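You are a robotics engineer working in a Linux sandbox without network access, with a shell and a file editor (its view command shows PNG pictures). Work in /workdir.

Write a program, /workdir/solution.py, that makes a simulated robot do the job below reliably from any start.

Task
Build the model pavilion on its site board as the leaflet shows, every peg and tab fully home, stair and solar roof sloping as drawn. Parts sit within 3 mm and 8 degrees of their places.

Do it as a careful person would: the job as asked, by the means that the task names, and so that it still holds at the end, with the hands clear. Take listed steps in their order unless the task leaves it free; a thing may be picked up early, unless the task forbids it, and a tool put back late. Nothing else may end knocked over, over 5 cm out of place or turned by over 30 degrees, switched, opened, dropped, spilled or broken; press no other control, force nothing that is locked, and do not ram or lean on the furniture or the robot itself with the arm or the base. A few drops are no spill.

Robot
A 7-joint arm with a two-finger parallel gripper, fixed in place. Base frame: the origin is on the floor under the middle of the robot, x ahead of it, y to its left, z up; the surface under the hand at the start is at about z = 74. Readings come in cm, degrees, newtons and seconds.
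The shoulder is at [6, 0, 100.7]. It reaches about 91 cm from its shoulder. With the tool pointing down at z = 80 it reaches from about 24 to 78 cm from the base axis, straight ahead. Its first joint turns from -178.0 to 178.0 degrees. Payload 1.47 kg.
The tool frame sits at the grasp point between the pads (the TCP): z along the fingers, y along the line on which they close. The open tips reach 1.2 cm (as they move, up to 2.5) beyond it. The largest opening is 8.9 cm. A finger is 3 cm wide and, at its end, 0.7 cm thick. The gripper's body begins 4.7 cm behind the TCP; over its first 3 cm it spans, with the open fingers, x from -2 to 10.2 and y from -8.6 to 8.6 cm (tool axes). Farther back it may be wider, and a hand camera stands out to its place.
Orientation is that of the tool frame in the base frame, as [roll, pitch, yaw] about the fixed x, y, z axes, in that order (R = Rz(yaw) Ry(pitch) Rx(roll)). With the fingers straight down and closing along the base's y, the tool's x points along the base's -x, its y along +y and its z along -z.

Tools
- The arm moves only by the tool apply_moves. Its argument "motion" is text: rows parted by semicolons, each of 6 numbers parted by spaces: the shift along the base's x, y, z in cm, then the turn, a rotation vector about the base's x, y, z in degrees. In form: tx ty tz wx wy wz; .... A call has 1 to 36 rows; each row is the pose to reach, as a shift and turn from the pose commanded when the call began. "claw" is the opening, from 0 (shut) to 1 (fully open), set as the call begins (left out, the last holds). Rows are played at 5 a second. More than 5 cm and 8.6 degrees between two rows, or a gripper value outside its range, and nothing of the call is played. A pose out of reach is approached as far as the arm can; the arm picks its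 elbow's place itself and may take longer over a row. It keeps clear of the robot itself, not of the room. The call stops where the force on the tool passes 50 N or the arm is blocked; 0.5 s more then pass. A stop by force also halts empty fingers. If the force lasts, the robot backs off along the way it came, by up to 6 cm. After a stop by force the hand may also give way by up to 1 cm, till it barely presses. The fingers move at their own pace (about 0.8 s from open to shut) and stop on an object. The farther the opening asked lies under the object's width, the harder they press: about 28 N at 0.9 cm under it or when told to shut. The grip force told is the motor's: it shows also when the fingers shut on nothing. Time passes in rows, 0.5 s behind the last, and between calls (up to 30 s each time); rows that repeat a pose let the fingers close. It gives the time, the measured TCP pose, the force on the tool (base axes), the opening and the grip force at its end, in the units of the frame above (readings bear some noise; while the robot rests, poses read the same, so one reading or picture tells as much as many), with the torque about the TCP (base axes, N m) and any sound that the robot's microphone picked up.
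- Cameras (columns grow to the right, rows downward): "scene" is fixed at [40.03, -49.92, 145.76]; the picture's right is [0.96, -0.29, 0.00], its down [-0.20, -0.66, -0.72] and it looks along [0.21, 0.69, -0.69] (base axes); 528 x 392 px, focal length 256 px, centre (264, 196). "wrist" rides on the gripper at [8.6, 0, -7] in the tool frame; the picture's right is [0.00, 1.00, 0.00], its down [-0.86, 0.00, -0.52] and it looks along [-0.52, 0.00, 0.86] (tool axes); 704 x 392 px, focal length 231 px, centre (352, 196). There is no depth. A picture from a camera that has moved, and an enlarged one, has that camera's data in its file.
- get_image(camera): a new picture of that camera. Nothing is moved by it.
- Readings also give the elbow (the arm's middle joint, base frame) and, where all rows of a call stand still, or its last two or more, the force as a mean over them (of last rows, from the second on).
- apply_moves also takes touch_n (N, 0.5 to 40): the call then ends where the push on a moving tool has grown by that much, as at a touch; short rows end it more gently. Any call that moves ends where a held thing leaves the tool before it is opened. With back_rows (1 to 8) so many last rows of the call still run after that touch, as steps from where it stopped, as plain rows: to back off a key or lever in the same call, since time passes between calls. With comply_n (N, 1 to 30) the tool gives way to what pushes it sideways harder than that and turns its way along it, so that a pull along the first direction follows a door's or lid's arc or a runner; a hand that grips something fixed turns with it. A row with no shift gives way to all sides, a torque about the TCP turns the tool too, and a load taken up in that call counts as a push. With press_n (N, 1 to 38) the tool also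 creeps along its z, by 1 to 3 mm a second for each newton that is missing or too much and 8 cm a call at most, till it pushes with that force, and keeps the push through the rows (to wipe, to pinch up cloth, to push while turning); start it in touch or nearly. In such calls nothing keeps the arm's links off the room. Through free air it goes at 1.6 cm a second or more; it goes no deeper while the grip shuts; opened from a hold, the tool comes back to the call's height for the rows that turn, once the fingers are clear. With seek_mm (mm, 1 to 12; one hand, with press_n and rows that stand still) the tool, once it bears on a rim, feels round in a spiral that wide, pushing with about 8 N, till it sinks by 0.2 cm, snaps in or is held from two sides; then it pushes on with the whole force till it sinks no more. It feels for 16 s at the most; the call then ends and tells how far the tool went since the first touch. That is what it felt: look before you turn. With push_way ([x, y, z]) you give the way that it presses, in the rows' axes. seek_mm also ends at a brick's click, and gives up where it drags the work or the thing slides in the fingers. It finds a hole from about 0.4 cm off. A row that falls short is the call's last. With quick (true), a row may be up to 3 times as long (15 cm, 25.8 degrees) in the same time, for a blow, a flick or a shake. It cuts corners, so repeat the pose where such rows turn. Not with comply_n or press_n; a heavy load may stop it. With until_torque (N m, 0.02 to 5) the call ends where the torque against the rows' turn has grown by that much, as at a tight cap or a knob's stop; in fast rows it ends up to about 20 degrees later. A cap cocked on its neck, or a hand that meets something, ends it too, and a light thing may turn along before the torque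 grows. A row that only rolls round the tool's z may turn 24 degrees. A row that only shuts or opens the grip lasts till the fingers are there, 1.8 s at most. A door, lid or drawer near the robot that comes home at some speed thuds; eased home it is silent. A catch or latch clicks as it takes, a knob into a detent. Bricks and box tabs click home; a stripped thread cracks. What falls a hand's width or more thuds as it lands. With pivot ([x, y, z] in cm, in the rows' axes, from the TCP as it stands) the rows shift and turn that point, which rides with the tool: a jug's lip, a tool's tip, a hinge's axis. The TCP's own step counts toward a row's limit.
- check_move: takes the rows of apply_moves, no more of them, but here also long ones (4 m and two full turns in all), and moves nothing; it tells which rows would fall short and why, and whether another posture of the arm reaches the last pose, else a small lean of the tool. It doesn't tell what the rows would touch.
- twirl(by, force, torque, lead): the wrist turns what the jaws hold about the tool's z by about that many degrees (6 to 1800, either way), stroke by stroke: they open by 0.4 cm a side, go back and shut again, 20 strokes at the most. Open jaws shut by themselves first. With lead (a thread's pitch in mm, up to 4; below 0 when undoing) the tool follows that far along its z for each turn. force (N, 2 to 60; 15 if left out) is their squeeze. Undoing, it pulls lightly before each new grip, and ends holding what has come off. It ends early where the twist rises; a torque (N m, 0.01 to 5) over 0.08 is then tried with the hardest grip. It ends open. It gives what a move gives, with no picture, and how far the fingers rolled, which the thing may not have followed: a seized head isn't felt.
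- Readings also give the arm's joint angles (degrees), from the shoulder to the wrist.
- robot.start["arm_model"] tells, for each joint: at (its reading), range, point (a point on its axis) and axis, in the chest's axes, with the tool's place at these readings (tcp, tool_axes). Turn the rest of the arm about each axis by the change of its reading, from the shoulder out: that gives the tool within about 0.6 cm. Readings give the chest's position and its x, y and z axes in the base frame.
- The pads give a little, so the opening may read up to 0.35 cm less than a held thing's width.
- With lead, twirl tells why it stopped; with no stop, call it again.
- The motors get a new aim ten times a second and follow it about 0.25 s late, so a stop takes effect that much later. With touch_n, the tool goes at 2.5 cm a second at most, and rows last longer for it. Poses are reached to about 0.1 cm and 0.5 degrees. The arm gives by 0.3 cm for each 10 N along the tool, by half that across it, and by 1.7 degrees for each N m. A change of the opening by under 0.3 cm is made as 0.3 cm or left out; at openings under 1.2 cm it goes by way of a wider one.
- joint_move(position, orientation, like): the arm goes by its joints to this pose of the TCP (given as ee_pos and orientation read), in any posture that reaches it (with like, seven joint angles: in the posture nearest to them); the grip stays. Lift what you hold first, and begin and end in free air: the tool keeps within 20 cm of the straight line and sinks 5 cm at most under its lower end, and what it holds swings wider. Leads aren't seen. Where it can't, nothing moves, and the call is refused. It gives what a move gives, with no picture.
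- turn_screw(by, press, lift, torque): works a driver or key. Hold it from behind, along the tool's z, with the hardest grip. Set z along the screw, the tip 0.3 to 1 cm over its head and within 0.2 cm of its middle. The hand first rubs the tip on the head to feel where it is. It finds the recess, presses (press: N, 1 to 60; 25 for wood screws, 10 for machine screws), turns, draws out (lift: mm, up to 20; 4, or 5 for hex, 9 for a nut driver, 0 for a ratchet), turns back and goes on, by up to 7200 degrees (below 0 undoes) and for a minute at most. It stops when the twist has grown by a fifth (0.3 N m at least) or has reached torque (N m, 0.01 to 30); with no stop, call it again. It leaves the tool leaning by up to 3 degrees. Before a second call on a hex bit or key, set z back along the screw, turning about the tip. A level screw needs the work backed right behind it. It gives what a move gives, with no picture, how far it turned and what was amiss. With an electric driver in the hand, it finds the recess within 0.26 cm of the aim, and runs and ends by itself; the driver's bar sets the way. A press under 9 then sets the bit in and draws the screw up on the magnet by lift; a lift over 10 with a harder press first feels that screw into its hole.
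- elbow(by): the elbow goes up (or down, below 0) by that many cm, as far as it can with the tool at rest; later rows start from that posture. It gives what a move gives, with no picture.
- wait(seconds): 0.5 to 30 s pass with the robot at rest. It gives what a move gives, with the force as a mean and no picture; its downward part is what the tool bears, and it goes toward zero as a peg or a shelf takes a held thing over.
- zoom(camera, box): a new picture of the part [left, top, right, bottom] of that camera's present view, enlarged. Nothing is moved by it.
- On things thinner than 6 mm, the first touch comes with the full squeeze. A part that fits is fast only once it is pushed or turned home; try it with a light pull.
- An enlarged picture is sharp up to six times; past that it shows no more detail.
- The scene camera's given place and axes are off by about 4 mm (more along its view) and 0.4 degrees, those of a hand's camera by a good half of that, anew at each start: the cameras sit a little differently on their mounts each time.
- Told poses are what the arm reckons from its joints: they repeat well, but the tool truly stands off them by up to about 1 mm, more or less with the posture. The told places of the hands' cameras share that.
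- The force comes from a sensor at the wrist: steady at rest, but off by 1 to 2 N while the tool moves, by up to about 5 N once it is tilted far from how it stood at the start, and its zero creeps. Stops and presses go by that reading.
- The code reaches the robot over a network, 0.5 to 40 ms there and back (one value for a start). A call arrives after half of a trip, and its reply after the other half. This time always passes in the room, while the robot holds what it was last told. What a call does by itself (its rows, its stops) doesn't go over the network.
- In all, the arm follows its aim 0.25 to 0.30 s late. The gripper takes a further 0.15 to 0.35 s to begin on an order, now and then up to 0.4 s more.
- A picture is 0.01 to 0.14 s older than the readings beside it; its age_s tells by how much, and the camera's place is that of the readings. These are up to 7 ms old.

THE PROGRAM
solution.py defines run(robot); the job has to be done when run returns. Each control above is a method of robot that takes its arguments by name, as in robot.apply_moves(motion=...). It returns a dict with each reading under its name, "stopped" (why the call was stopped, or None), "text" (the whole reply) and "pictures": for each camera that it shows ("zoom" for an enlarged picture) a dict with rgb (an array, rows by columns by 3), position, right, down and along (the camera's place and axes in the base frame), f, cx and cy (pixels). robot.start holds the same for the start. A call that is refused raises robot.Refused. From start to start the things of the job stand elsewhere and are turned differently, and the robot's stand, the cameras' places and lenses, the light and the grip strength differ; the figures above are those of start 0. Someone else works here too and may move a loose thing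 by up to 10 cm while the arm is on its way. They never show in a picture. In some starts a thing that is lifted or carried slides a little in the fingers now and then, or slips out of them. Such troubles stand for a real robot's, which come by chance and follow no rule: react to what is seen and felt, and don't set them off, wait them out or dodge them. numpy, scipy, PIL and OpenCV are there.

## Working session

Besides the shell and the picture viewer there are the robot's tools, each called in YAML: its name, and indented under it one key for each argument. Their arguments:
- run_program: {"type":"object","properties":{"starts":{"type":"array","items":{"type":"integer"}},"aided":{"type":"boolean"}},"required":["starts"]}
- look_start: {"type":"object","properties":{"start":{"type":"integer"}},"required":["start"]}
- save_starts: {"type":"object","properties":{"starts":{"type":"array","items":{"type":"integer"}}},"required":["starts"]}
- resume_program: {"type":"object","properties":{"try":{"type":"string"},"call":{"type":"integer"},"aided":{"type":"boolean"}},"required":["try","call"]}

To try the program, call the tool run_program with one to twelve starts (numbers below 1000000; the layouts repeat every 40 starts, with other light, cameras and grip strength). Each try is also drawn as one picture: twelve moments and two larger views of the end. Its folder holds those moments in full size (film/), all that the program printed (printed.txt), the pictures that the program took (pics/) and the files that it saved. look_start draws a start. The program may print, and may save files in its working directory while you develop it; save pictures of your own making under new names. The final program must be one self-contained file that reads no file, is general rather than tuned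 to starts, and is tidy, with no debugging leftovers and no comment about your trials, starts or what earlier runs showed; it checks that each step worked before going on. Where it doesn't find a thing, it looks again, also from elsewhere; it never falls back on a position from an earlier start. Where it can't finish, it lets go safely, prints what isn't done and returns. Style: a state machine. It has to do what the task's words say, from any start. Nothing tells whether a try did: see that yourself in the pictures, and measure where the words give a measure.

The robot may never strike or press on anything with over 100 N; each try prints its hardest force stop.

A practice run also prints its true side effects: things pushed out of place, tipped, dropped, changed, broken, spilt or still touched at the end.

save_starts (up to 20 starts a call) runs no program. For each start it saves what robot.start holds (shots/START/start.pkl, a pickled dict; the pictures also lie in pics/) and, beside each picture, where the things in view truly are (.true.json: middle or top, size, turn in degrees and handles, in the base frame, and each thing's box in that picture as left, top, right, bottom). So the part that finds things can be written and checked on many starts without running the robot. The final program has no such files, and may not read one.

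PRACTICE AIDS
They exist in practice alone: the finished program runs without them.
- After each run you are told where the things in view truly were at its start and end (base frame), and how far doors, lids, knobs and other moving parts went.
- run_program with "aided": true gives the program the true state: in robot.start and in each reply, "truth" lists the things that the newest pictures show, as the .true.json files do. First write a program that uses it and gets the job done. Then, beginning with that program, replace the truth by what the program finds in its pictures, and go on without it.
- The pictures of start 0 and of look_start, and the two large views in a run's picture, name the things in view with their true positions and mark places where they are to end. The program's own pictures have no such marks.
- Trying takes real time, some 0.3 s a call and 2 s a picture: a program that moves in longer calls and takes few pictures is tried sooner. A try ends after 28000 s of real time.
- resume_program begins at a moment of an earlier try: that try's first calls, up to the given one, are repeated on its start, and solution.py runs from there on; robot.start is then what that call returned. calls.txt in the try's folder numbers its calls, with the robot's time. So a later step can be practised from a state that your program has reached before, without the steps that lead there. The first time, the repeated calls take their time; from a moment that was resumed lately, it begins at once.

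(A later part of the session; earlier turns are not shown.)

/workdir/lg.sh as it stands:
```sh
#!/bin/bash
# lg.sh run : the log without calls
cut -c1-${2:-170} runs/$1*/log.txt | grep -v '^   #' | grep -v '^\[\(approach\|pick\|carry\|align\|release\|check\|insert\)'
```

```bash
cd /workdir && cat src/g_scene.py src/h_build.py
```

```text
# ---------------------------------------------------------------- what is known of the table
TABLE_Z = 74.0
STILL = np.array([0.15, 0.15, 0.1, 1.5, 1.5, 2.0])      # spread for a thing that was measured before
IN_HAND = np.array([0.25, 0.06, 0.25, 1.0, 4.0, 1.0])   # spread for a part in the fingers, in the tool's frame
FLAT = np.array([0.25, 0.25, 0.15, 0.4, 0.4, 1.0])      # spread for the board, the racks and the slabs
SEARCH_ORDER = (FLOOR, ROOF, END_WALL, SCREEN, WALL, DOME, STAIRS, ROUND_TREE, POINTED_TREE, SOLAR, CORE, LANTERN, COLUMN)


def calibrated(board, pictures):
    """The camera's pose on its mount that makes these pictures agree on the board, and the board's pose."""
    fits = [(p, fit(board, [p], [], FLAT * 2)) for p in pictures]
    seen = [(p.told, inv(p.T) @ fitted.T) for p, fitted in fits if fitted.support > 0.45 and fitted.edges > 300]

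    def errors(x):
        mount, T = nudged(np.eye(4), x[:6]), nudged(board.T, x[6:])
        rows = [x[:6] / np.repeat([0.25, 0.005], 3), T[2, :2] / 0.001]
        for told, local in seen:
            rows.append(offset(told @ mount @ local, T) / np.repeat([0.002 * np.linalg.norm(local[:3, 3]), 0.003], 3))
        return np.concatenate(rows)

    x = least_squares(errors, np.zeros(12), loss='soft_l1').x
    return nudged(np.eye(4), x[:6]), nudged(board.T, x[6:])


class Scene:
    """The table and the things on it."""

    def __init__(self):
        self.table = self.board = self.leaflet = None
        self.racks, self.loose, self.built = [], [], []

    def things(self, *but):
        everything = [self.board, self.leaflet] + self.racks + self.loose + self.built
        return [t for t in everything if t is not None and t not in but]

    def room(self, *but):
        return Room(self.table.z, self.things(*but))

    def finder(self, pictures, *but):
        return Finder(pictures, self.table, self.things(*but))

    def lacking(self, *others):
        """The kinds of which some part isn't known, once for each such part."""
        kinds = [kind for kind, _, _ in LEAFLET_STEPS]
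        for thing in self.loose + self.built + list(others):
            kinds.remove(thing.kind)
        return sorted(kinds, key=SEARCH_ORDER.index)

    def move_board(self, T):
        for thing in self.built:
            thing.T = T @ inv(self.board.T) @ thing.T
        self.board.T = T

    def find_racks(self, pictures):
        for kind, places in RACKED.items():
            if all(rack.kind is not kind for rack in self.racks):
                places = [(part, level(x, y, 0)) for part, x, y in places]
                rack, merit = self.finder(pictures).find(loaded(kind, places))
                if merit > LIKELY:
                    self.racks.append(Thing(kind, rack.T))
                    self.loose += [Thing(part, rack.T @ T) for part, T in places if part in self.lacking()]

    def find_parts(self, pictures, *held):
        """Looks for the parts that aren't known."""
        failed = set()
        for kind in self.lacking(*held):
            thing, merit = (None, 0) if kind in failed else self.finder(pictures).find(kind)
            if merit > LIKELY:
                self.loose.append(thing)
            else:
                failed.add(kind)

    def in_view(self, thing, picture):
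        """Whether the picture shows most of the thing."""
        outline = thing.kind.shape.outline(apply(inv(thing.T), picture.eye))
        return len(Trace(thing, picture, self.things(thing), 0).points) > 0.55 * len(outline)

    def review(self, picture, *but):
        """Forgets the loose parts that the picture shows to be gone from their places; tells whether any were."""
        gone = []
        for thing in self.loose:
            if thing not in but and picture.scale(thing.middle) > 7 and self.in_view(thing, picture):
                finder = self.finder([picture], thing)
                if finder.merit(Thing(thing.kind, thing.T)) < 0.2:
                    if finder.merit(fit(thing, [picture], self.things(), STILL)) < 0.5:
                        gone.append(thing)
        self.loose = [thing for thing in self.loose if thing not in gone]
        return bool(gone)

# ---------------------------------------------------------------- the builder
ENTRY = 0.8     # how far the peg's end stands over its hole while the two are measured
HOPS = sorted(((0.15 * i, 0.15 * j) for i in range(-4, 5) for j in range(-2, 3)), key=lambda h: np.hypot(h[0], 1.7 * h[1]))


class Builder:
    """The state machine. Each state is a method that does one thing and returns the next state."""

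    def __init__(self, robot):
        self.robot, self.arm, self.scene = robot, Arm(robot), Scene()
        self.chain = self.arm.chain
        self.camera = inv(self.arm.T) @ camera_of(robot.start['pictures']['wrist'])
        self.mount = np.eye(4)
        self.views = []
        self.step = 0
        self.part = self.take = self.put = self.H = None
        self.tries = Counter()

    def run(self):
        state = self.survey
        while state is not None:
            state = state()

    # ------------------------------------------------------------ looking
    def picture(self, raw):
        return Picture(raw, self.arm.T, self.arm.opening, self.mount)

    def look(self, *things):
        """The hand camera's picture, and an enlarged one of these things."""
        pictures = [self.picture(self.robot.get_image(camera='wrist')['pictures']['wrist'])]
        if things:
            whole, size = pictures[0], np.array(pictures[0].size)
            uv = np.clip(whole.project(np.vstack([apply(t.T, t.kind.shape.points) for t in things])), 0, size)
            share = np.clip(((np.ptp(uv, axis=0) + 2.0 * whole.scale(things[0].middle)) / size).max(), 0.25, 0.6)
            corner = np.clip((uv.min(0) + uv.max(0) - share * size) / 2, 0, size * (1 - share))
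            frame = np.r_[corner, corner + share * size].astype(int).tolist()
            pictures.append(self.picture(self.robot.zoom(camera='wrist', box=frame)['pictures']['zoom']))
        return pictures

    def scan(self):
        """The hand camera's whole view at twice the detail."""
        whole = self.robot.get_image(camera='wrist')['pictures']['wrist']
        h, w = whole['rgb'].shape[:2]
        quarters = [self.robot.zoom(camera='wrist', box=[x, y, x + w // 2, y + h // 2])['pictures']['zoom']
                    for y in (0, h // 2) for x in (0, w // 2)]
        return self.picture(mosaic(whole, quarters))

    def viewpoint(self, point, distance, twist=0.0, lean=28.0):
        """The tool's pose that puts the point in the middle of the picture."""
        R = turn(Z, self.chain.bearing(point) + 180 + twist) @ turn(Y, lean) @ DOWN
        return pose(point - R @ apply(self.camera, distance * Z), R)

    def overlook(self, bearing, radius):
        """Adds a view of the table from high over that place."""
        z = self.scene.table.z if self.scene.table else TABLE_Z
        T = self.viewpoint(np.r_[self.chain.shoulder[:2] + radius * turn(Z, bearing)[:2, 0], z], 47)
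        q = self.chain.solve(T)
        if q is not None and self.arm.swing(T, q):
            self.arm.line(T, rest=1)
            self.views.append(self.scan())

    # ------------------------------------------------------------ moving
    def travel(self, goal, opening=None):
        """Takes the hand, and what it holds, to the goal by a clear way; tells whether it got there."""
        arm = self.arm
        held = self.H is not None
        hand = hand_blocks(*sorted(round(w, 1) for w in (arm.opening, arm.opening if opening is None else opening)))
        load = (self.H, self.part.kind.shape.blocks) if held else None
        path = route(self.scene.room(self.part if held else None), self.chain, arm.T, goal, hand, load)
        if path is None:
            return False
        step = 3.0 if held else 4.0
        rows = between(arm.T, path[0], 2.0) + [path[0]] * bool(path[0][2, 3] > arm.T[2, 3] + 0.5)
        for T, following in zip(path[1:], path[2:] + [None]):
            if following is None or len(between(rows[-1], following, step)) > 1:
                rows += between(rows[-1], T, step)
        if arm.follow(rows, opening):
            return False
        if abs(arm.q[2]) > 20:
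            arm.note(self.robot.elbow(by=20))
        return not arm.line(goal, 0.5 if held else 2.0, rest=1, **(dict(touch_n=5) if held else {}))

    # ------------------------------------------------------------ states: getting to know the table
    def survey(self):
        arm, scene = self.arm, self.scene
        arm.line(shifted(arm.T, Z * max(TABLE_Z + 38 - arm.T[2, 3], 0.1)), opening=0)
        first = self.chain.bearing(arm.T[:3, 3])
        for aside in (0, -np.sign(first) * 40, np.sign(first) * 40, -np.sign(first) * 80):
            self.overlook(first + aside, 52)
            scene.table = Table(TABLE_Z, self.views, self.chain.shoulder[:2] - 120)
            board, merit = scene.finder(self.views).find(BOARD)
            if merit > 1.2:
                break
        else:
            return self.give_up('the site board was not found')
        bearing = self.chain.bearing(board.middle)
        self.views.clear()
        for aside, radius in ((0, 52), (38, 52), (50, 34), (0, 32), (-50, 34), (-38, 52)):
            self.overlook(bearing + aside, radius)
        scene.board = fit(board, self.views, [], np.array([0.5, 0.5, 1.0, 0.2, 0.2, 2.0]))
        scene.table = Table(scene.board.T[2, 3] - BOARD_TOP, self.views, self.chain.shoulder[:2] - 120)
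        merit, leaflet = find_leaflet(self.views, scene.table, self.chain.shoulder)
        scene.leaflet = leaflet if merit > 1.5 else None
        return self.calibrate

    def calibrate(self):
        scene, pictures = self.scene, list(self.views)
        for twist, lean in ((-110, 5), (-50, -8), (0, 25), (50, -8), (110, 5)):
            T = self.viewpoint(scene.board.middle, 25, twist, lean)
            if scene.room().gap(T, hand_blocks(0), 3) > 2.5 and self.travel(T):
                pictures.append(self.scan())
        self.mount, scene.board.T = calibrated(scene.board, pictures)
        scene.table.z = scene.board.T[2, 3] - BOARD_TOP
        self.views = [p.remounted(self.mount) for p in pictures]
        return self.take_stock

    def take_stock(self):
        self.scene.find_racks(self.views)
        self.scene.find_parts(self.views)
        self.views.clear()
        return self.choose

    # ------------------------------------------------------------ states: one part
    @property
    def host(self):
        """The thing that this step's part sits on, and its own place in the board's frame."""
        host = LEAFLET_STEPS[self.step][1]
        for thing, (kind, _, place) in zip(self.scene.built, LEAFLET_STEPS):
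            if kind is host:
                return thing, place
        return self.scene.board, np.eye(4)

    @property
    def seat(self):
        host, place = self.host
        return host.T @ inv(place) @ LEAFLET_STEPS[self.step][2]

    def choose(self):
        if self.step == len(LEAFLET_STEPS):
            return self.finish
        kind = LEAFLET_STEPS[self.step][0]
        self.tries['choose', self.step] += 1
        if self.tries['choose', self.step] > 6:
            return self.give_up('too many tries')
        for part in [t for t in self.scene.loose if t.kind is kind]:
            holds = Planner(self.chain, self.scene.room(part)).transfer(kind, part.T, self.seat)
            if holds:
                self.part, (self.take, self.put) = part, holds
                return self.approach
        return self.give_up(f'no way to take the {kind.name}')

    def approach(self):
        part, take = self.part, self.take
        if not self.travel(shifted(take.tool, HOVER * Z), take.grasp.width + take.play):
            return self.give_up('no way to the part')
        pictures = self.look(part)
        finder = self.scene.finder(pictures, part)
        fitted = fit(Thing(part.kind, take.T), pictures, finder.known, STILL)
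        merit = finder.merit(fitted)
        if merit < LIKELY:
            return self.give_up('part not there')
        part.T = take.T = fitted.T
        return self.pick

    def pick(self):
        arm, tool = self.arm, self.take.tool
        arm.line(shifted(tool, (HOVER - 1.5) * Z), 1.0)
        if arm.line(tool, 0.5, touch_n=4):
            return self.give_up('touched')
        arm.line(tool)
        arm.grip(0)
        error = offset(inv(arm.T) @ tool, np.eye(4))
        self.H = nudged(np.eye(4), error * [1, 0, 1, 0, 1, 0]) @ inv(self.take.grasp.G)
        if arm.line(shifted(arm.aim, 2.0 * Z), 0.4, rest=1):
            return self.give_up('lift')
        return self.carry

    def measure_held(self, pictures):
        tool = pictures[0].tool
        frame = tool @ pose((0, 0, tip_of(self.arm.opening) - 0.8))
        held = fit(Thing(self.part.kind, tool @ self.H), pictures, self.scene.things(self.part), IN_HAND, frame)
        self.H = inv(tool) @ held.T
        return held

    def track(self, pictures):
        scene, host = self.scene, self.host[0]
        scene.move_board(fit(scene.board, pictures, scene.things(), FLAT).T)
        if host is not scene.board:
            host.T = fit(host, pictures, scene.things(), FLAT).T

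    def tool_for(self, up):
        """The tool's pose that has the held part that far over its seat."""
        seat = aligned(self.part.kind, self.seat, self.put.T)
        if not self.part.kind.turns:
            seat = aligned(self.part.kind, seat, self.put.tool @ self.H)
        return shifted(seat, up * Z) @ inv(self.H)

    def carry(self):
        if not self.travel(self.tool_for(PEG + ENTRY)):
            return self.give_up('no way to the seat')
        return self.align

    def align(self):
        scene, arm = self.scene, self.arm
        for _ in range(3):
            self.part.T = arm.T @ self.H
            pictures = self.look(self.part, Thing(self.part.kind, self.seat))
            self.part.T = self.measure_held(pictures).T
            self.track(pictures)
            d = offset(self.tool_for(PEG + ENTRY), pictures[0].tool)
            if np.linalg.norm(d[:2]) < 0.25 and np.linalg.norm(d[3:]) < 0.025:
                break
            arm.line(self.tool_for(PEG + ENTRY), 0.5, rest=1)
        return self.insert

    @property
    def short(self):
        """How far the held part stands over its seat."""
        return (self.arm.T @ self.H)[2, 3] - self.seat[2, 3]

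    def insert(self):
        arm = self.arm
        across = unit(arm.T[:3, 1] * [1, 1, 0])
        hops = [x * np.cross(Z, across) + y * across for x, y in HOPS[:5 + 8 * self.tries['insert', self.step]]]
        felt, over = [], PEG + 0.25
        while hops:
            hop = hops.pop(0)
            arm.line(shifted(self.tool_for(over), hop), 0.3)
            arm.line(shifted(self.tool_for(-0.9), hop), 0.1, touch_n=9)
            felt.append((self.short, hop))
            (lowest, best), rim = min(felt, key=lambda f: f[0]), max(short for short, _ in felt)
            if self.short < max(0.12, rim - 0.36):
                return self.release
            if lowest < rim - 0.36 and best is not hop:
                hops.insert(0, best)
                felt = [f for f in felt if f[1] is not best]
            over = max(over, rim + 0.35)
            arm.line(shifted(arm.aim, (over - self.short) * Z), 0.3)
        self.tries['insert', self.step] += 1
        arm.line(self.tool_for(PEG + ENTRY), 0.3, rest=1)
        return self.align if self.tries['insert', self.step] < 4 else self.give_up('stuck')

    def release(self):
        arm = self.arm
        self.part.T, self.H = arm.T @ self.H, None
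        arm.grip(self.put.grasp.width + self.put.play)
        arm.line(shifted(arm.aim, 5 * Z), 1.0, rest=1)
        return self.check

    def check(self):
        scene, part = self.scene, self.part
        pictures = self.look(part)
        self.track(pictures)
        part.T = fit(Thing(part.kind, self.seat), pictures, scene.things(part), STILL).T
        scene.loose.remove(part)
        scene.built.append(part)
        self.step += 1
        return self.choose

    def finish(self):
        self.arm.line(shifted(self.arm.T, 10 * Z))
        return None

    def give_up(self, why):
        print('not done:', why)
        return None


def run(robot):
    Builder(robot).run()
```

```bash
cd /workdir && cat exp/dbg.py dev.py; ls exp tmp runs
```

```text
# ======== development wrapper (not part of the final program)
import pickle,time,traceback,sys,base64
np.set_printoptions(suppress=True,precision=2,linewidth=200)
KN={k:n for n,k in list(globals().items()) if isinstance(k,Kind) and n.isupper()}
LOG=open('log.txt','w'); T0=time.time()
def log(*a): print(*a,file=LOG,flush=True)
class Spy:
    def __init__(s,r): s._r=r; s.start=r.start; s.Refused=r.Refused; s.n=0; s.t=0
    def __getattr__(s,name):
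        def call(**k):
            r=getattr(s._r,name)(**k); s.n+=1
            if 'ee_pos' in r:
                s.t=r['t']
                m=k.get('motion',''); kk={a:b for a,b in k.items() if a not in('motion','like','position','orientation')}
                log(f"   #{s.n} {name} n={m.count(';')+1} last=[{' '.join('%.2f'%float(v) for v in m.split(';')[-1].split())}] {kk} -> p={r['ee_pos']} o={r['orientation']} F={r['contact_force']} w={r['width']} g={r['grip_force']} q3={r['joint angles'][2]} q7={r['joint angles'][6]}", ('STOP '+str(r['stopped'])) if r['stopped'] else '', *[l for l in r['text'].split('\n') if 'sound' in l.lower() or 'heard' in l.lower() or 'short' in l.lower()])
            return r
        return call
SPY=None; SHEET=[]
def crop(p,t,things,size=260):
    c=p.project(t.middle); h=(t.kind.shape.radius*1.15+0.5)*p.scale(t.middle); k=size/2/h
    M=np.array([[k,0,size/2-k*c[0]+0.5*k-0.5],[0,k,size/2-k*c[1]+0.5*k-0.5]])
    im=cv2.warpAffine(np.clip(p.rgb,0,255).astype(np.uint8)[...,::-1].copy(),M,(size,size),flags=cv2.INTER_LINEAR)
    for u,v in (Trace(t,p,things,0.1).uv-c)*k+size/2:
        if 0<=u<size and 0<=v<size: im[int(v),int(u)]=(255,0,255)
    return im
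_fit=fit
def fit(thing,pictures,others,spread,frame=None):
    r=_fit(thing,pictures,others,spread,frame)
    who=sys._getframe(1).f_code.co_name
    if who not in('at','<listcomp>','calibrated','review'):
        d=offset(r.T,thing.T)
        if frame is not None: d=np.r_[frame[:3,:3].T@(apply(r.T@inv(thing.T),frame[:3,3])-frame[:3,3]),frame[:3,:3].T@d[3:]]
        log(f"  fit[{who}] #{SPY.n} {thing.kind.name}: d={d[:3]} r={np.degrees(d[3:])} sup={r.support:.2f} n={r.edges:.0f} at {r.T[:3,3]} tilt {tilt_of(r.T):.1f}")
        im=crop(pictures[0 if thing.kind.shape.radius>7 else -1],r,[o for o in others if o is not thing])
        cv2.putText(im,f'{SPY.n} {who} {r.support:.2f}',(2,12),0,0.42,(0,255,255),1); SHEET.append(im)
        FITS.append((SPY.n,who,KN.get(thing.kind),thing.T,r.T,spread,frame,[(KN[o.kind],o.T) for o in others if o is not thing],[(p.T,p.tool,p.opening,p.f,p.centre) for p in pictures]))
    return r
FITS=[]
_find=Finder.find
def find(s,kind,*a,**k):
    t0=time.time(); t,m=_find(s,kind,*a,**k)
    log(f"  find {kind.name}: {m:.2f}",*(() if t is None else (t.middle,f'yaw {yaw_of(t.T):.0f} tilt {tilt_of(t.T):.0f} sup {t.support:.2f}')),f'{time.time()-t0:.1f}s'); return t,m
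Finder.find=find
class Pk(pickle.Pickler):
    def persistent_id(s,o):
        if isinstance(o,Kind): return KN[o]
        if isinstance(o,type) and o.__name__ in('Thing','Scene','Table','Hold','Grasp','Chain'): return o.__name__
class Un(pickle.Unpickler):
    def persistent_load(s,n): return globals()[n]
import io
def dump(b):
    f=io.BytesIO(); Pk(f).dump({k:v for k,v in vars(b).items() if k not in('robot','arm','views')}); return f.getvalue()
def run(robot):
    global SPY
    SPY=Spy(robot); snaps={}
    if RESUME:
        n,name,blob=RESUME; b=Builder.__new__(Builder); vars(b).update(Un(io.BytesIO(base64.b64decode(blob))).load()); SPY.n=n
        b.robot=SPY; b.views=[]; b.arm=Arm.__new__(Arm); b.arm.robot=SPY; b.arm.chain=b.chain; b.arm.reading=robot.start if 'ee_pos' in robot.start else SPY.wait(seconds=0.5); b.arm.aim=b.arm.T; state=getattr(b,name)
    else:
        b=Builder(SPY); state=b.survey
    try:
        while state is not None:
            if state.__name__=='choose' and b.step>=STOP: break
            log(f"[{state.__name__}] step {b.step} call {SPY.n} t={SPY.t:.0f} real={time.time()-T0:.0f}")
            snaps[len(snaps)]=(SPY.n,state.__name__,b.step,dump(b))
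            was=state.__name__; n0=SPY.n; state=state()
            if was=='insert' and b.H is not None:
                P=b.arm.T@b.H; d=offset(P,aligned(b.part.kind,b.seat,P)); log('  == seated',b.part.kind.name,d[:3],np.degrees(d[3:]),'in tool',b.arm.T[:3,:3].T@d[:3],'calls',SPY.n-n0,'->',state and state.__name__)
            if was=='calibrate': log('  mount',b.mount[:3,3],np.degrees(rotvec(b.mount[:3,:3])),'board',b.scene.board.T[:3,3],yaw_of(b.scene.board.T))
            if was=='choose' and b.take is not None and state is not None:
                log('  grasp',b.part.kind.name,'G',b.take.grasp.G[:3,3],'z',b.take.grasp.G[:3,2],'w',b.take.grasp.width,'costs %.2f %.2f %.2f'%(b.take.grasp.cost,b.take.cost,b.put.cost),'play',b.take.play,b.put.play)
    except Exception:
        log(traceback.format_exc()); print(traceback.format_exc()[-600:])
    print('steps',b.step,'real %.0f s'%(time.time()-T0),dict((k,v) for k,v in b.tries.items() if v>1))
    pickle.dump(dict(snaps=snaps,fits=FITS),open('dbg.pkl','wb'))
    for i in range(0,len(SHEET),35):
        S=SHEET[i:i+35]; S+=[S[0]*0]*(-len(S)%7)
        cv2.imwrite(f'sheet{i//35}.png',np.vstack([np.hstack(S[j:j+7]) for j in range(0,len(S),7)]))
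import glob,pickle,json,sys,time
for _f in sorted(glob.glob('/workdir/src/*.py')): exec(compile(open(_f).read(),_f,'exec'))
np.set_printoptions(suppress=True,precision=3,linewidth=200)
NAMES={'grey lift core':CORE,'white column':COLUMN,'orange wall':WALL,'yellow end wall':END_WALL,'teal window screen':SCREEN,'round tree':ROUND_TREE,'pointed tree':POINTED_TREE,'red stair':STAIRS,'solar roof':SOLAR,'gold lantern':LANTERN,'white upper floor':FLOOR,'grey roof':ROOF,'blue dome':DOME,'model site board':BOARD}
def truth(s):
    out={}
    for c in ('scene','wrist'):
        for x in json.load(open(f'/workdir/shots/{s}/pics/000_{c}.true.json'))['things']: out[(x['name'],tuple(x['centre']))]=x
    return [x for x in out.values() if x['name'] in NAMES]
def tpose(x):
    k=NAMES[x['name']]; T=level(*x['centre'],x['yaw']); return k,T@pose(-k.shape.middle)
def survey_pics(path,mount=np.eye(4)):
    D=pickle.load(open(path,'rb')); out=[]
    for d in D['log']:
        st=d['state']; T=pose(st['ee_pos'],Rotation.from_euler('xyz',st['orientation'],degrees=True).as_matrix())
        out.append(Picture(mosaic(d['full'],d['tiles']),T,st['width'],mount))
    return out
def draw(p,things,scale=1,col=(255,0,255),others=None):
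    im=np.clip(p.rgb,0,255).astype(np.uint8)[...,::-1].copy()
    if scale!=1: im=cv2.resize(im,None,fx=scale,fy=scale,interpolation=cv2.INTER_AREA if scale<1 else cv2.INTER_CUBIC)
    for t in things:
        tr=Trace(t,p,[o for o in (things if others is None else others) if o is not t],0.1)
        for u,v in tr.uv*scale: im[min(int(v),im.shape[0]-1),min(int(u),im.shape[1]-1)]=col
    return im
def tile(ims,cols):
    h=max(i.shape[0] for i in ims); w=max(i.shape[1] for i in ims); rows=(len(ims)+cols-1)//cols
    M=np.zeros((rows*h,cols*w,3),np.uint8)
    for k,i in enumerate(ims): M[k//cols*h:k//cols*h+i.shape[0],k%cols*w:k%cols*w+i.shape[1]]=i
    return M
def world(s):
    o,K=pickle.load(open(f'tmp/w{s}.pkl','rb')); tb=Table.__new__(Table); tb.z=74.0; tb.outline=o
    return tb,[Thing(globals()[n],T) for n,T in K]
def crop(p,t,things=None,size=240,half=None):
    c=p.project(t.middle); h=(half or t.kind.shape.radius*1.5+0.8)*p.scale(t.middle); k=size/2/h
    M=np.array([[k,0,size/2-k*c[0]+0.5*k-0.5],[0,k,size/2-k*c[1]+0.5*k-0.5]])
    im=cv2.warpAffine(np.clip(p.rgb,0,255).astype(np.uint8)[...,::-1].copy(),M,(size,size),flags=cv2.INTER_CUBIC)
    tr=Trace(t,p,[o for o in things or [] if o is not t],0.1)
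    for u,v in (tr.uv-c)*k+size/2:
        if 0<=u<size and 0<=v<size: im[int(v),int(u)]=(255,0,255)
    return im
import io,os
class Un(pickle.Unpickler):
    def persistent_load(s,n): return globals()[n]
def rdir(r): return glob.glob(f'/workdir/runs/{r}*')[0] if not os.path.isdir(f'/workdir/runs/{r}') else f'/workdir/runs/{r}'
def snap(r,call,name=None):
    S=pickle.load(open(rdir(r)+'/dbg.pkl','rb'))['snaps']
    n,nm,step,blob=[s for s in S.values() if s[0]==call and name in(None,s[1])][0]
    b=Builder.__new__(Builder); vars(b).update(Un(io.BytesIO(blob)).load()); return b
def raw(r,call):
    C=[int(l.split()[0]) for l in open(rdir(r)+'/calls.txt') if l.split()[3] in('get_image','zoom')]
    F=sorted([f for f in glob.glob(rdir(r)+'/pics/*.png') if '/000_' not in f],key=lambda f:int(os.path.basename(f).split('_')[0]))
    f=F[C.index(call)-len(C)]; j=json.load(open(f[:-4]+'.json'))
    return dict({k:np.array(v) if isinstance(v,list) else v for k,v in j.items()},rgb=cv2.imread(f)[...,::-1].copy())
def pic(r,call,b,opening=0,scan=False):
    w=raw(r,call)
    if scan: w=mosaic(w,[raw(r,call+i) for i in range(1,5)])
    return Picture(w,camera_of(w)@inv(b.camera),opening,b.mount)
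def scans(r,b,upto):
    C=[l.split() for l in open(rdir(r)+'/calls.txt')]
    return [pic(r,int(c[0]),b,0,True) for c in C if c[3]=='get_image' and int(c[0])<=upto]
exp:
dbg.py
sv.py
x1.py

runs:
002_start1
003_start1
004_start1
005_start1
006_start1
007_start0
007_start19
007_start4
007_start8
008_start0
008_start1
008_start2
008_start3
008_start4
008_start5
008_start6
008_start7
008_start8
008_start9
009_start1
010_start1
011_start1
012_start1
013_start1
014_start1
015_start1
016_start1
017_start1
018_start1
018_start3

tmp:
a.png
b.png
ba.pkl
c.png
c2.py
d.png
f0.png
f1.png
f2.png
f3.png
f4.png
f5.png
f6.png
f7.png
f8.png
f9.png
m.png
o1.txt
o2.txt
s0.png
s1.png
s10.png
s11.png
s12.png
s13.png
s14.png
s15.png
s16.png
s17.png
s18.png
s19.png
s2.png
s3.png
s4.png
s5.png
s6.png
s7.png
s8.png
s9.png
t1.py
t2.py
t3.py
t4.py
t5.py
t6.py
t7.py
w0.pkl
w0.png
w1.pkl
w1.png
w10.png
w11.png
w12.png
w13.png
w14.png
w15.png
w16.png
w17.png
w18.png
w19.png
w2.pkl
w2.png
w3.png
w4.pkl
w4.png
w5.pkl
w5.png
w6.png
w7.png
w8.pkl
w8.png
w9.png
```

```bash
cd /workdir && ls runs/018_start3 runs/018_start1 runs/018_start1/film; ./lg.sh 018_start1 200 | tail -60
```

```text
runs/018_start1:
calls.txt
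dbg.pkl
film
film.png
log.txt
pics
printed.txt
sheet0.png
solution.py

runs/018_start1/film:
00_0s.png
01_19s.png
02_33s.png
03_53s.png
04_102s.png
05_115s.png
06_135s.png
07_150s.png
08_180s.png
09_212s.png
10_243s.png
11_283s.png

runs/018_start3:
calls.txt
dbg.pkl
film
film.png
log.txt
pics
printed.txt
sheet0.png
sheet1.png
sheet2.png
sheet3.png
solution.py
[survey] step 0 call 0 t=0 real=0
  find site board: 1.14 [38.63  2.32 74.93] yaw -3 tilt 0 sup 0.94 0.3s
  find site board: 1.58 [38.56  2.27 74.85] yaw -3 tilt 0 sup 0.93 0.5s
  fit[survey] #50 site board: d=[0.06 0.13 0.07] r=[ 0.08 -0.1  -0.1 ] sup=0.89 n=3036 at [36.19  4.02 75.81] tilt 0.3
[calibrate] step 0 call 50 t=27 real=31
  mount [ 0.15 -0.01  0.06] [-0.07 -0.09  0.2 ] board [36.12  3.92 75.81] -2.8541526864632614
[take_stock] step 0 call 86 t=54 real=55
  find rack of walls and columns: 1.53 [33.09 28.54 77.02] yaw -90 tilt 0 sup 0.89 3.6s
  find rack of screens and end walls: 1.20 [ 29.78 -29.47  76.97] yaw -90 tilt 0 sup 0.91 4.9s
  find upper floor: 1.47 [56.35 32.75 76.53] yaw 41 tilt 0 sup 0.91 2.8s
  find roof: 1.71 [ 52.91 -22.97  74.88] yaw -53 tilt 0 sup 0.97 2.7s
  find dome: 1.80 [ 58.06 -39.92  75.53] yaw 0 tilt 0 sup 0.97 0.7s
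  find stair: 1.38 [ 45.8  -38.83  76.69] yaw -160 tilt 0 sup 0.96 2.0s
  find round tree: 1.75 [33.44 45.02 76.77] yaw -1 tilt 0 sup 0.93 1.6s
  find round tree: 1.72 [32.92 51.72 76.76] yaw 1 tilt 0 sup 0.93 1.6s
  find pointed tree: 1.65 [48.84 20.44 77.52] yaw 1 tilt 0 sup 0.91 0.6s
  find solar roof: 1.22 [ 50.35 -49.53  75.03] yaw 160 tilt 0 sup 0.93 2.9s
  find lift core: 1.63 [57.7  -7.99 76.48] yaw 134 tilt 0 sup 0.87 3.8s
  find lantern: 1.55 [ 40.74 -23.48  75.21] yaw -1 tilt 1 sup 0.90 2.2s
[choose] step 0 call 86 t=54 real=87
  grasp lift core G [0.  0.  4.3] z [ 0.  0. -1.] w 2.6 costs 0.51 0.05 0.01 play 1.3 1.3
  fit[approach] #90 lift core: d=[-0.   -0.07  0.06] r=[ 0.23  0.17 -0.26] sup=0.84 n=580 at [57.7  -8.06 74.62] tilt 0.2
  fit[measure_held] #99 lift core: d=[-0.01  0.01  0.09] r=[-0.09  0.24 -0.06] sup=0.94 n=418 at [36.17  3.91 77.06] tilt 0.1
  fit[track] #99 site board: d=[ 0.02 -0.02  0.01] r=[ 0.01 -0.01 -0.03] sup=0.99 n=750 at [36.15  3.9  75.82] tilt 0.1
  == seated lift core [-0.06  0.02 -0.02] [ 0.26 -0.21  0.04] in tool [-0.06 -0.02  0.02] calls 5 -> release
  fit[track] #108 site board: d=[-0.03  0.01  0.01] r=[0.06 0.03 0.  ] sup=0.97 n=746 at [36.11  3.9  75.84] tilt 0.1
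  fit[check] #108 lift core: d=[ 0.01  0.03 -0.01] r=[-0.05 -0.27 -0.03] sup=0.82 n=542 at [36.12  3.94 75.83] tilt 0.3
[choose] step 1 call 108 t=115 real=122
  grasp orange wall G [0.   0.   4.12] z [ 0.  0. -1.] w 4.8 costs 0.60 0.76 0.19 play 0.9 1.3
  fit[approach] #113 orange wall: d=[ 0.03 -0.02 -0.02] r=[ 0.01 -0.42  0.11] sup=0.98 n=732 at [33.13 35.02 75.03] tilt 0.4
  fit[measure_held] #122 orange wall: d=[-0.06  0.03  0.04] r=[-0.16 -0.15  0.11] sup=0.96 n=594 at [38.16  7.79 77.11] tilt 0.5
  fit[track] #122 site board: d=[-0.04  0.01 -0.02] r=[-0.13 -0.04  0.  ] sup=0.99 n=718 at [36.07  3.92 75.81] tilt 0.1
  == seated orange wall [ 0.02  0.02 -0.  ] [ 0.09 -0.    0.06] in tool [0.02 0.02 0.  ] calls 2 -> release
  fit[track] #128 site board: d=[0.01 0.   0.01] r=[0.07 0.02 0.01] sup=0.98 n=805 at [36.09  3.92 75.82] tilt 0.1
  fit[check] #128 orange wall: d=[ 0.03  0.06 -0.  ] r=[ 0.43 -0.12  0.1 ] sup=0.96 n=743 at [38.12  7.88 75.83] tilt 0.5
[choose] step 2 call 128 t=144 real=146
  grasp orange wall G [0.   0.   4.12] z [ 0.  0. -1.] w 4.8 costs 0.60 0.07 0.49 play 1.3 1.3
  fit[approach] #133 orange wall: d=[ 0.08 -0.01 -0.01] r=[ 0.21 -0.73 -0.09] sup=0.96 n=731 at [33.17 27.83 75.03] tilt 0.8
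  fit[measure_held] #142 orange wall: d=[-0.13  0.1   0.01] r=[ 0.06 -0.44  0.25] sup=0.84 n=638 at [34.16 -0.08 77.19] tilt 0.6
  fit[track] #142 site board: d=[ 0.01 -0.01 -0.  ] r=[ 0.   -0.04 -0.03] sup=0.99 n=611 at [36.1   3.91 75.82] tilt 0.1
  == seated orange wall [-0.02 -0.04  0.02] [ 0.05  0.43 -0.16] in tool [-0.04 -0.02 -0.02] calls 2 -> release
  fit[track] #148 site board: d=[-0.    0.02 -0.  ] r=[ 0.04 -0.04  0.04] sup=0.98 n=748 at [36.1   3.93 75.82] tilt 0.1
  fit[check] #148 orange wall: d=[-0.03  0.05 -0.02] r=[ 1.19 -0.    0.2 ] sup=0.95 n=746 at [34.07  0.08 75.79] tilt 1.3
[choose] step 3 call 148 t=174 real=169
  grasp column G [ 0.    0.   -0.02] z [-0.  0.  1.] w 1.2 costs 0.61 0.00 0.48 play 1.3 1.3
  fit[approach] #153 column: d=[ 0.02  0.01 -0.  ] r=[-0.03  0.    0.01] sup=0.89 n=296 at [27.62 36.06 79.44] tilt 180.0
  fit[measure_held] #162 column: d=[ 0.04  0.01 -0.02] r=[ 0.18  0.2  -0.01] sup=0.87 n=204 at [29.93  8.19 81.6 ] tilt 179.9
  fit[track] #162 site board: d=[ 0.03 -0.03  0.  ] r=[ 0.02  0.09 -0.06] sup=0.96 n=411 at [36.13  3.9  75.82] tilt 0.1
  == seated column [-0.18 -0.04  0.03] [ 0.01 -0.15 -0.  ] in tool [-0.19 -0.   -0.03] calls 18 -> release
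  fit[track] #184 site board: d=[-0.17 -0.   -0.02] r=[0.04 0.04 0.32] sup=0.97 n=483 at [35.95  3.89 75.8 ] tilt 0.1
  fit[check] #184 column: d=[-0.03 -0.    0.01] r=[-0.18 -0.02  0.09] sup=0.83 n=300 at [29.71  8.17 75.82] tilt 0.0
[choose] step 4 call 184 t=267 real=245
  grasp column G [ 0.    0.   -0.02] z [-0.  0.  1.] w 1.2 costs 0.61 0.00 0.21 play 1.3 1.3
  fit[approach] #189 column: d=[ 0.01  0.01 -0.  ] r=[ 0.04 -0.09  0.09] sup=0.92 n=296 at [27.6  31.06 79.44] tilt 179.9
```

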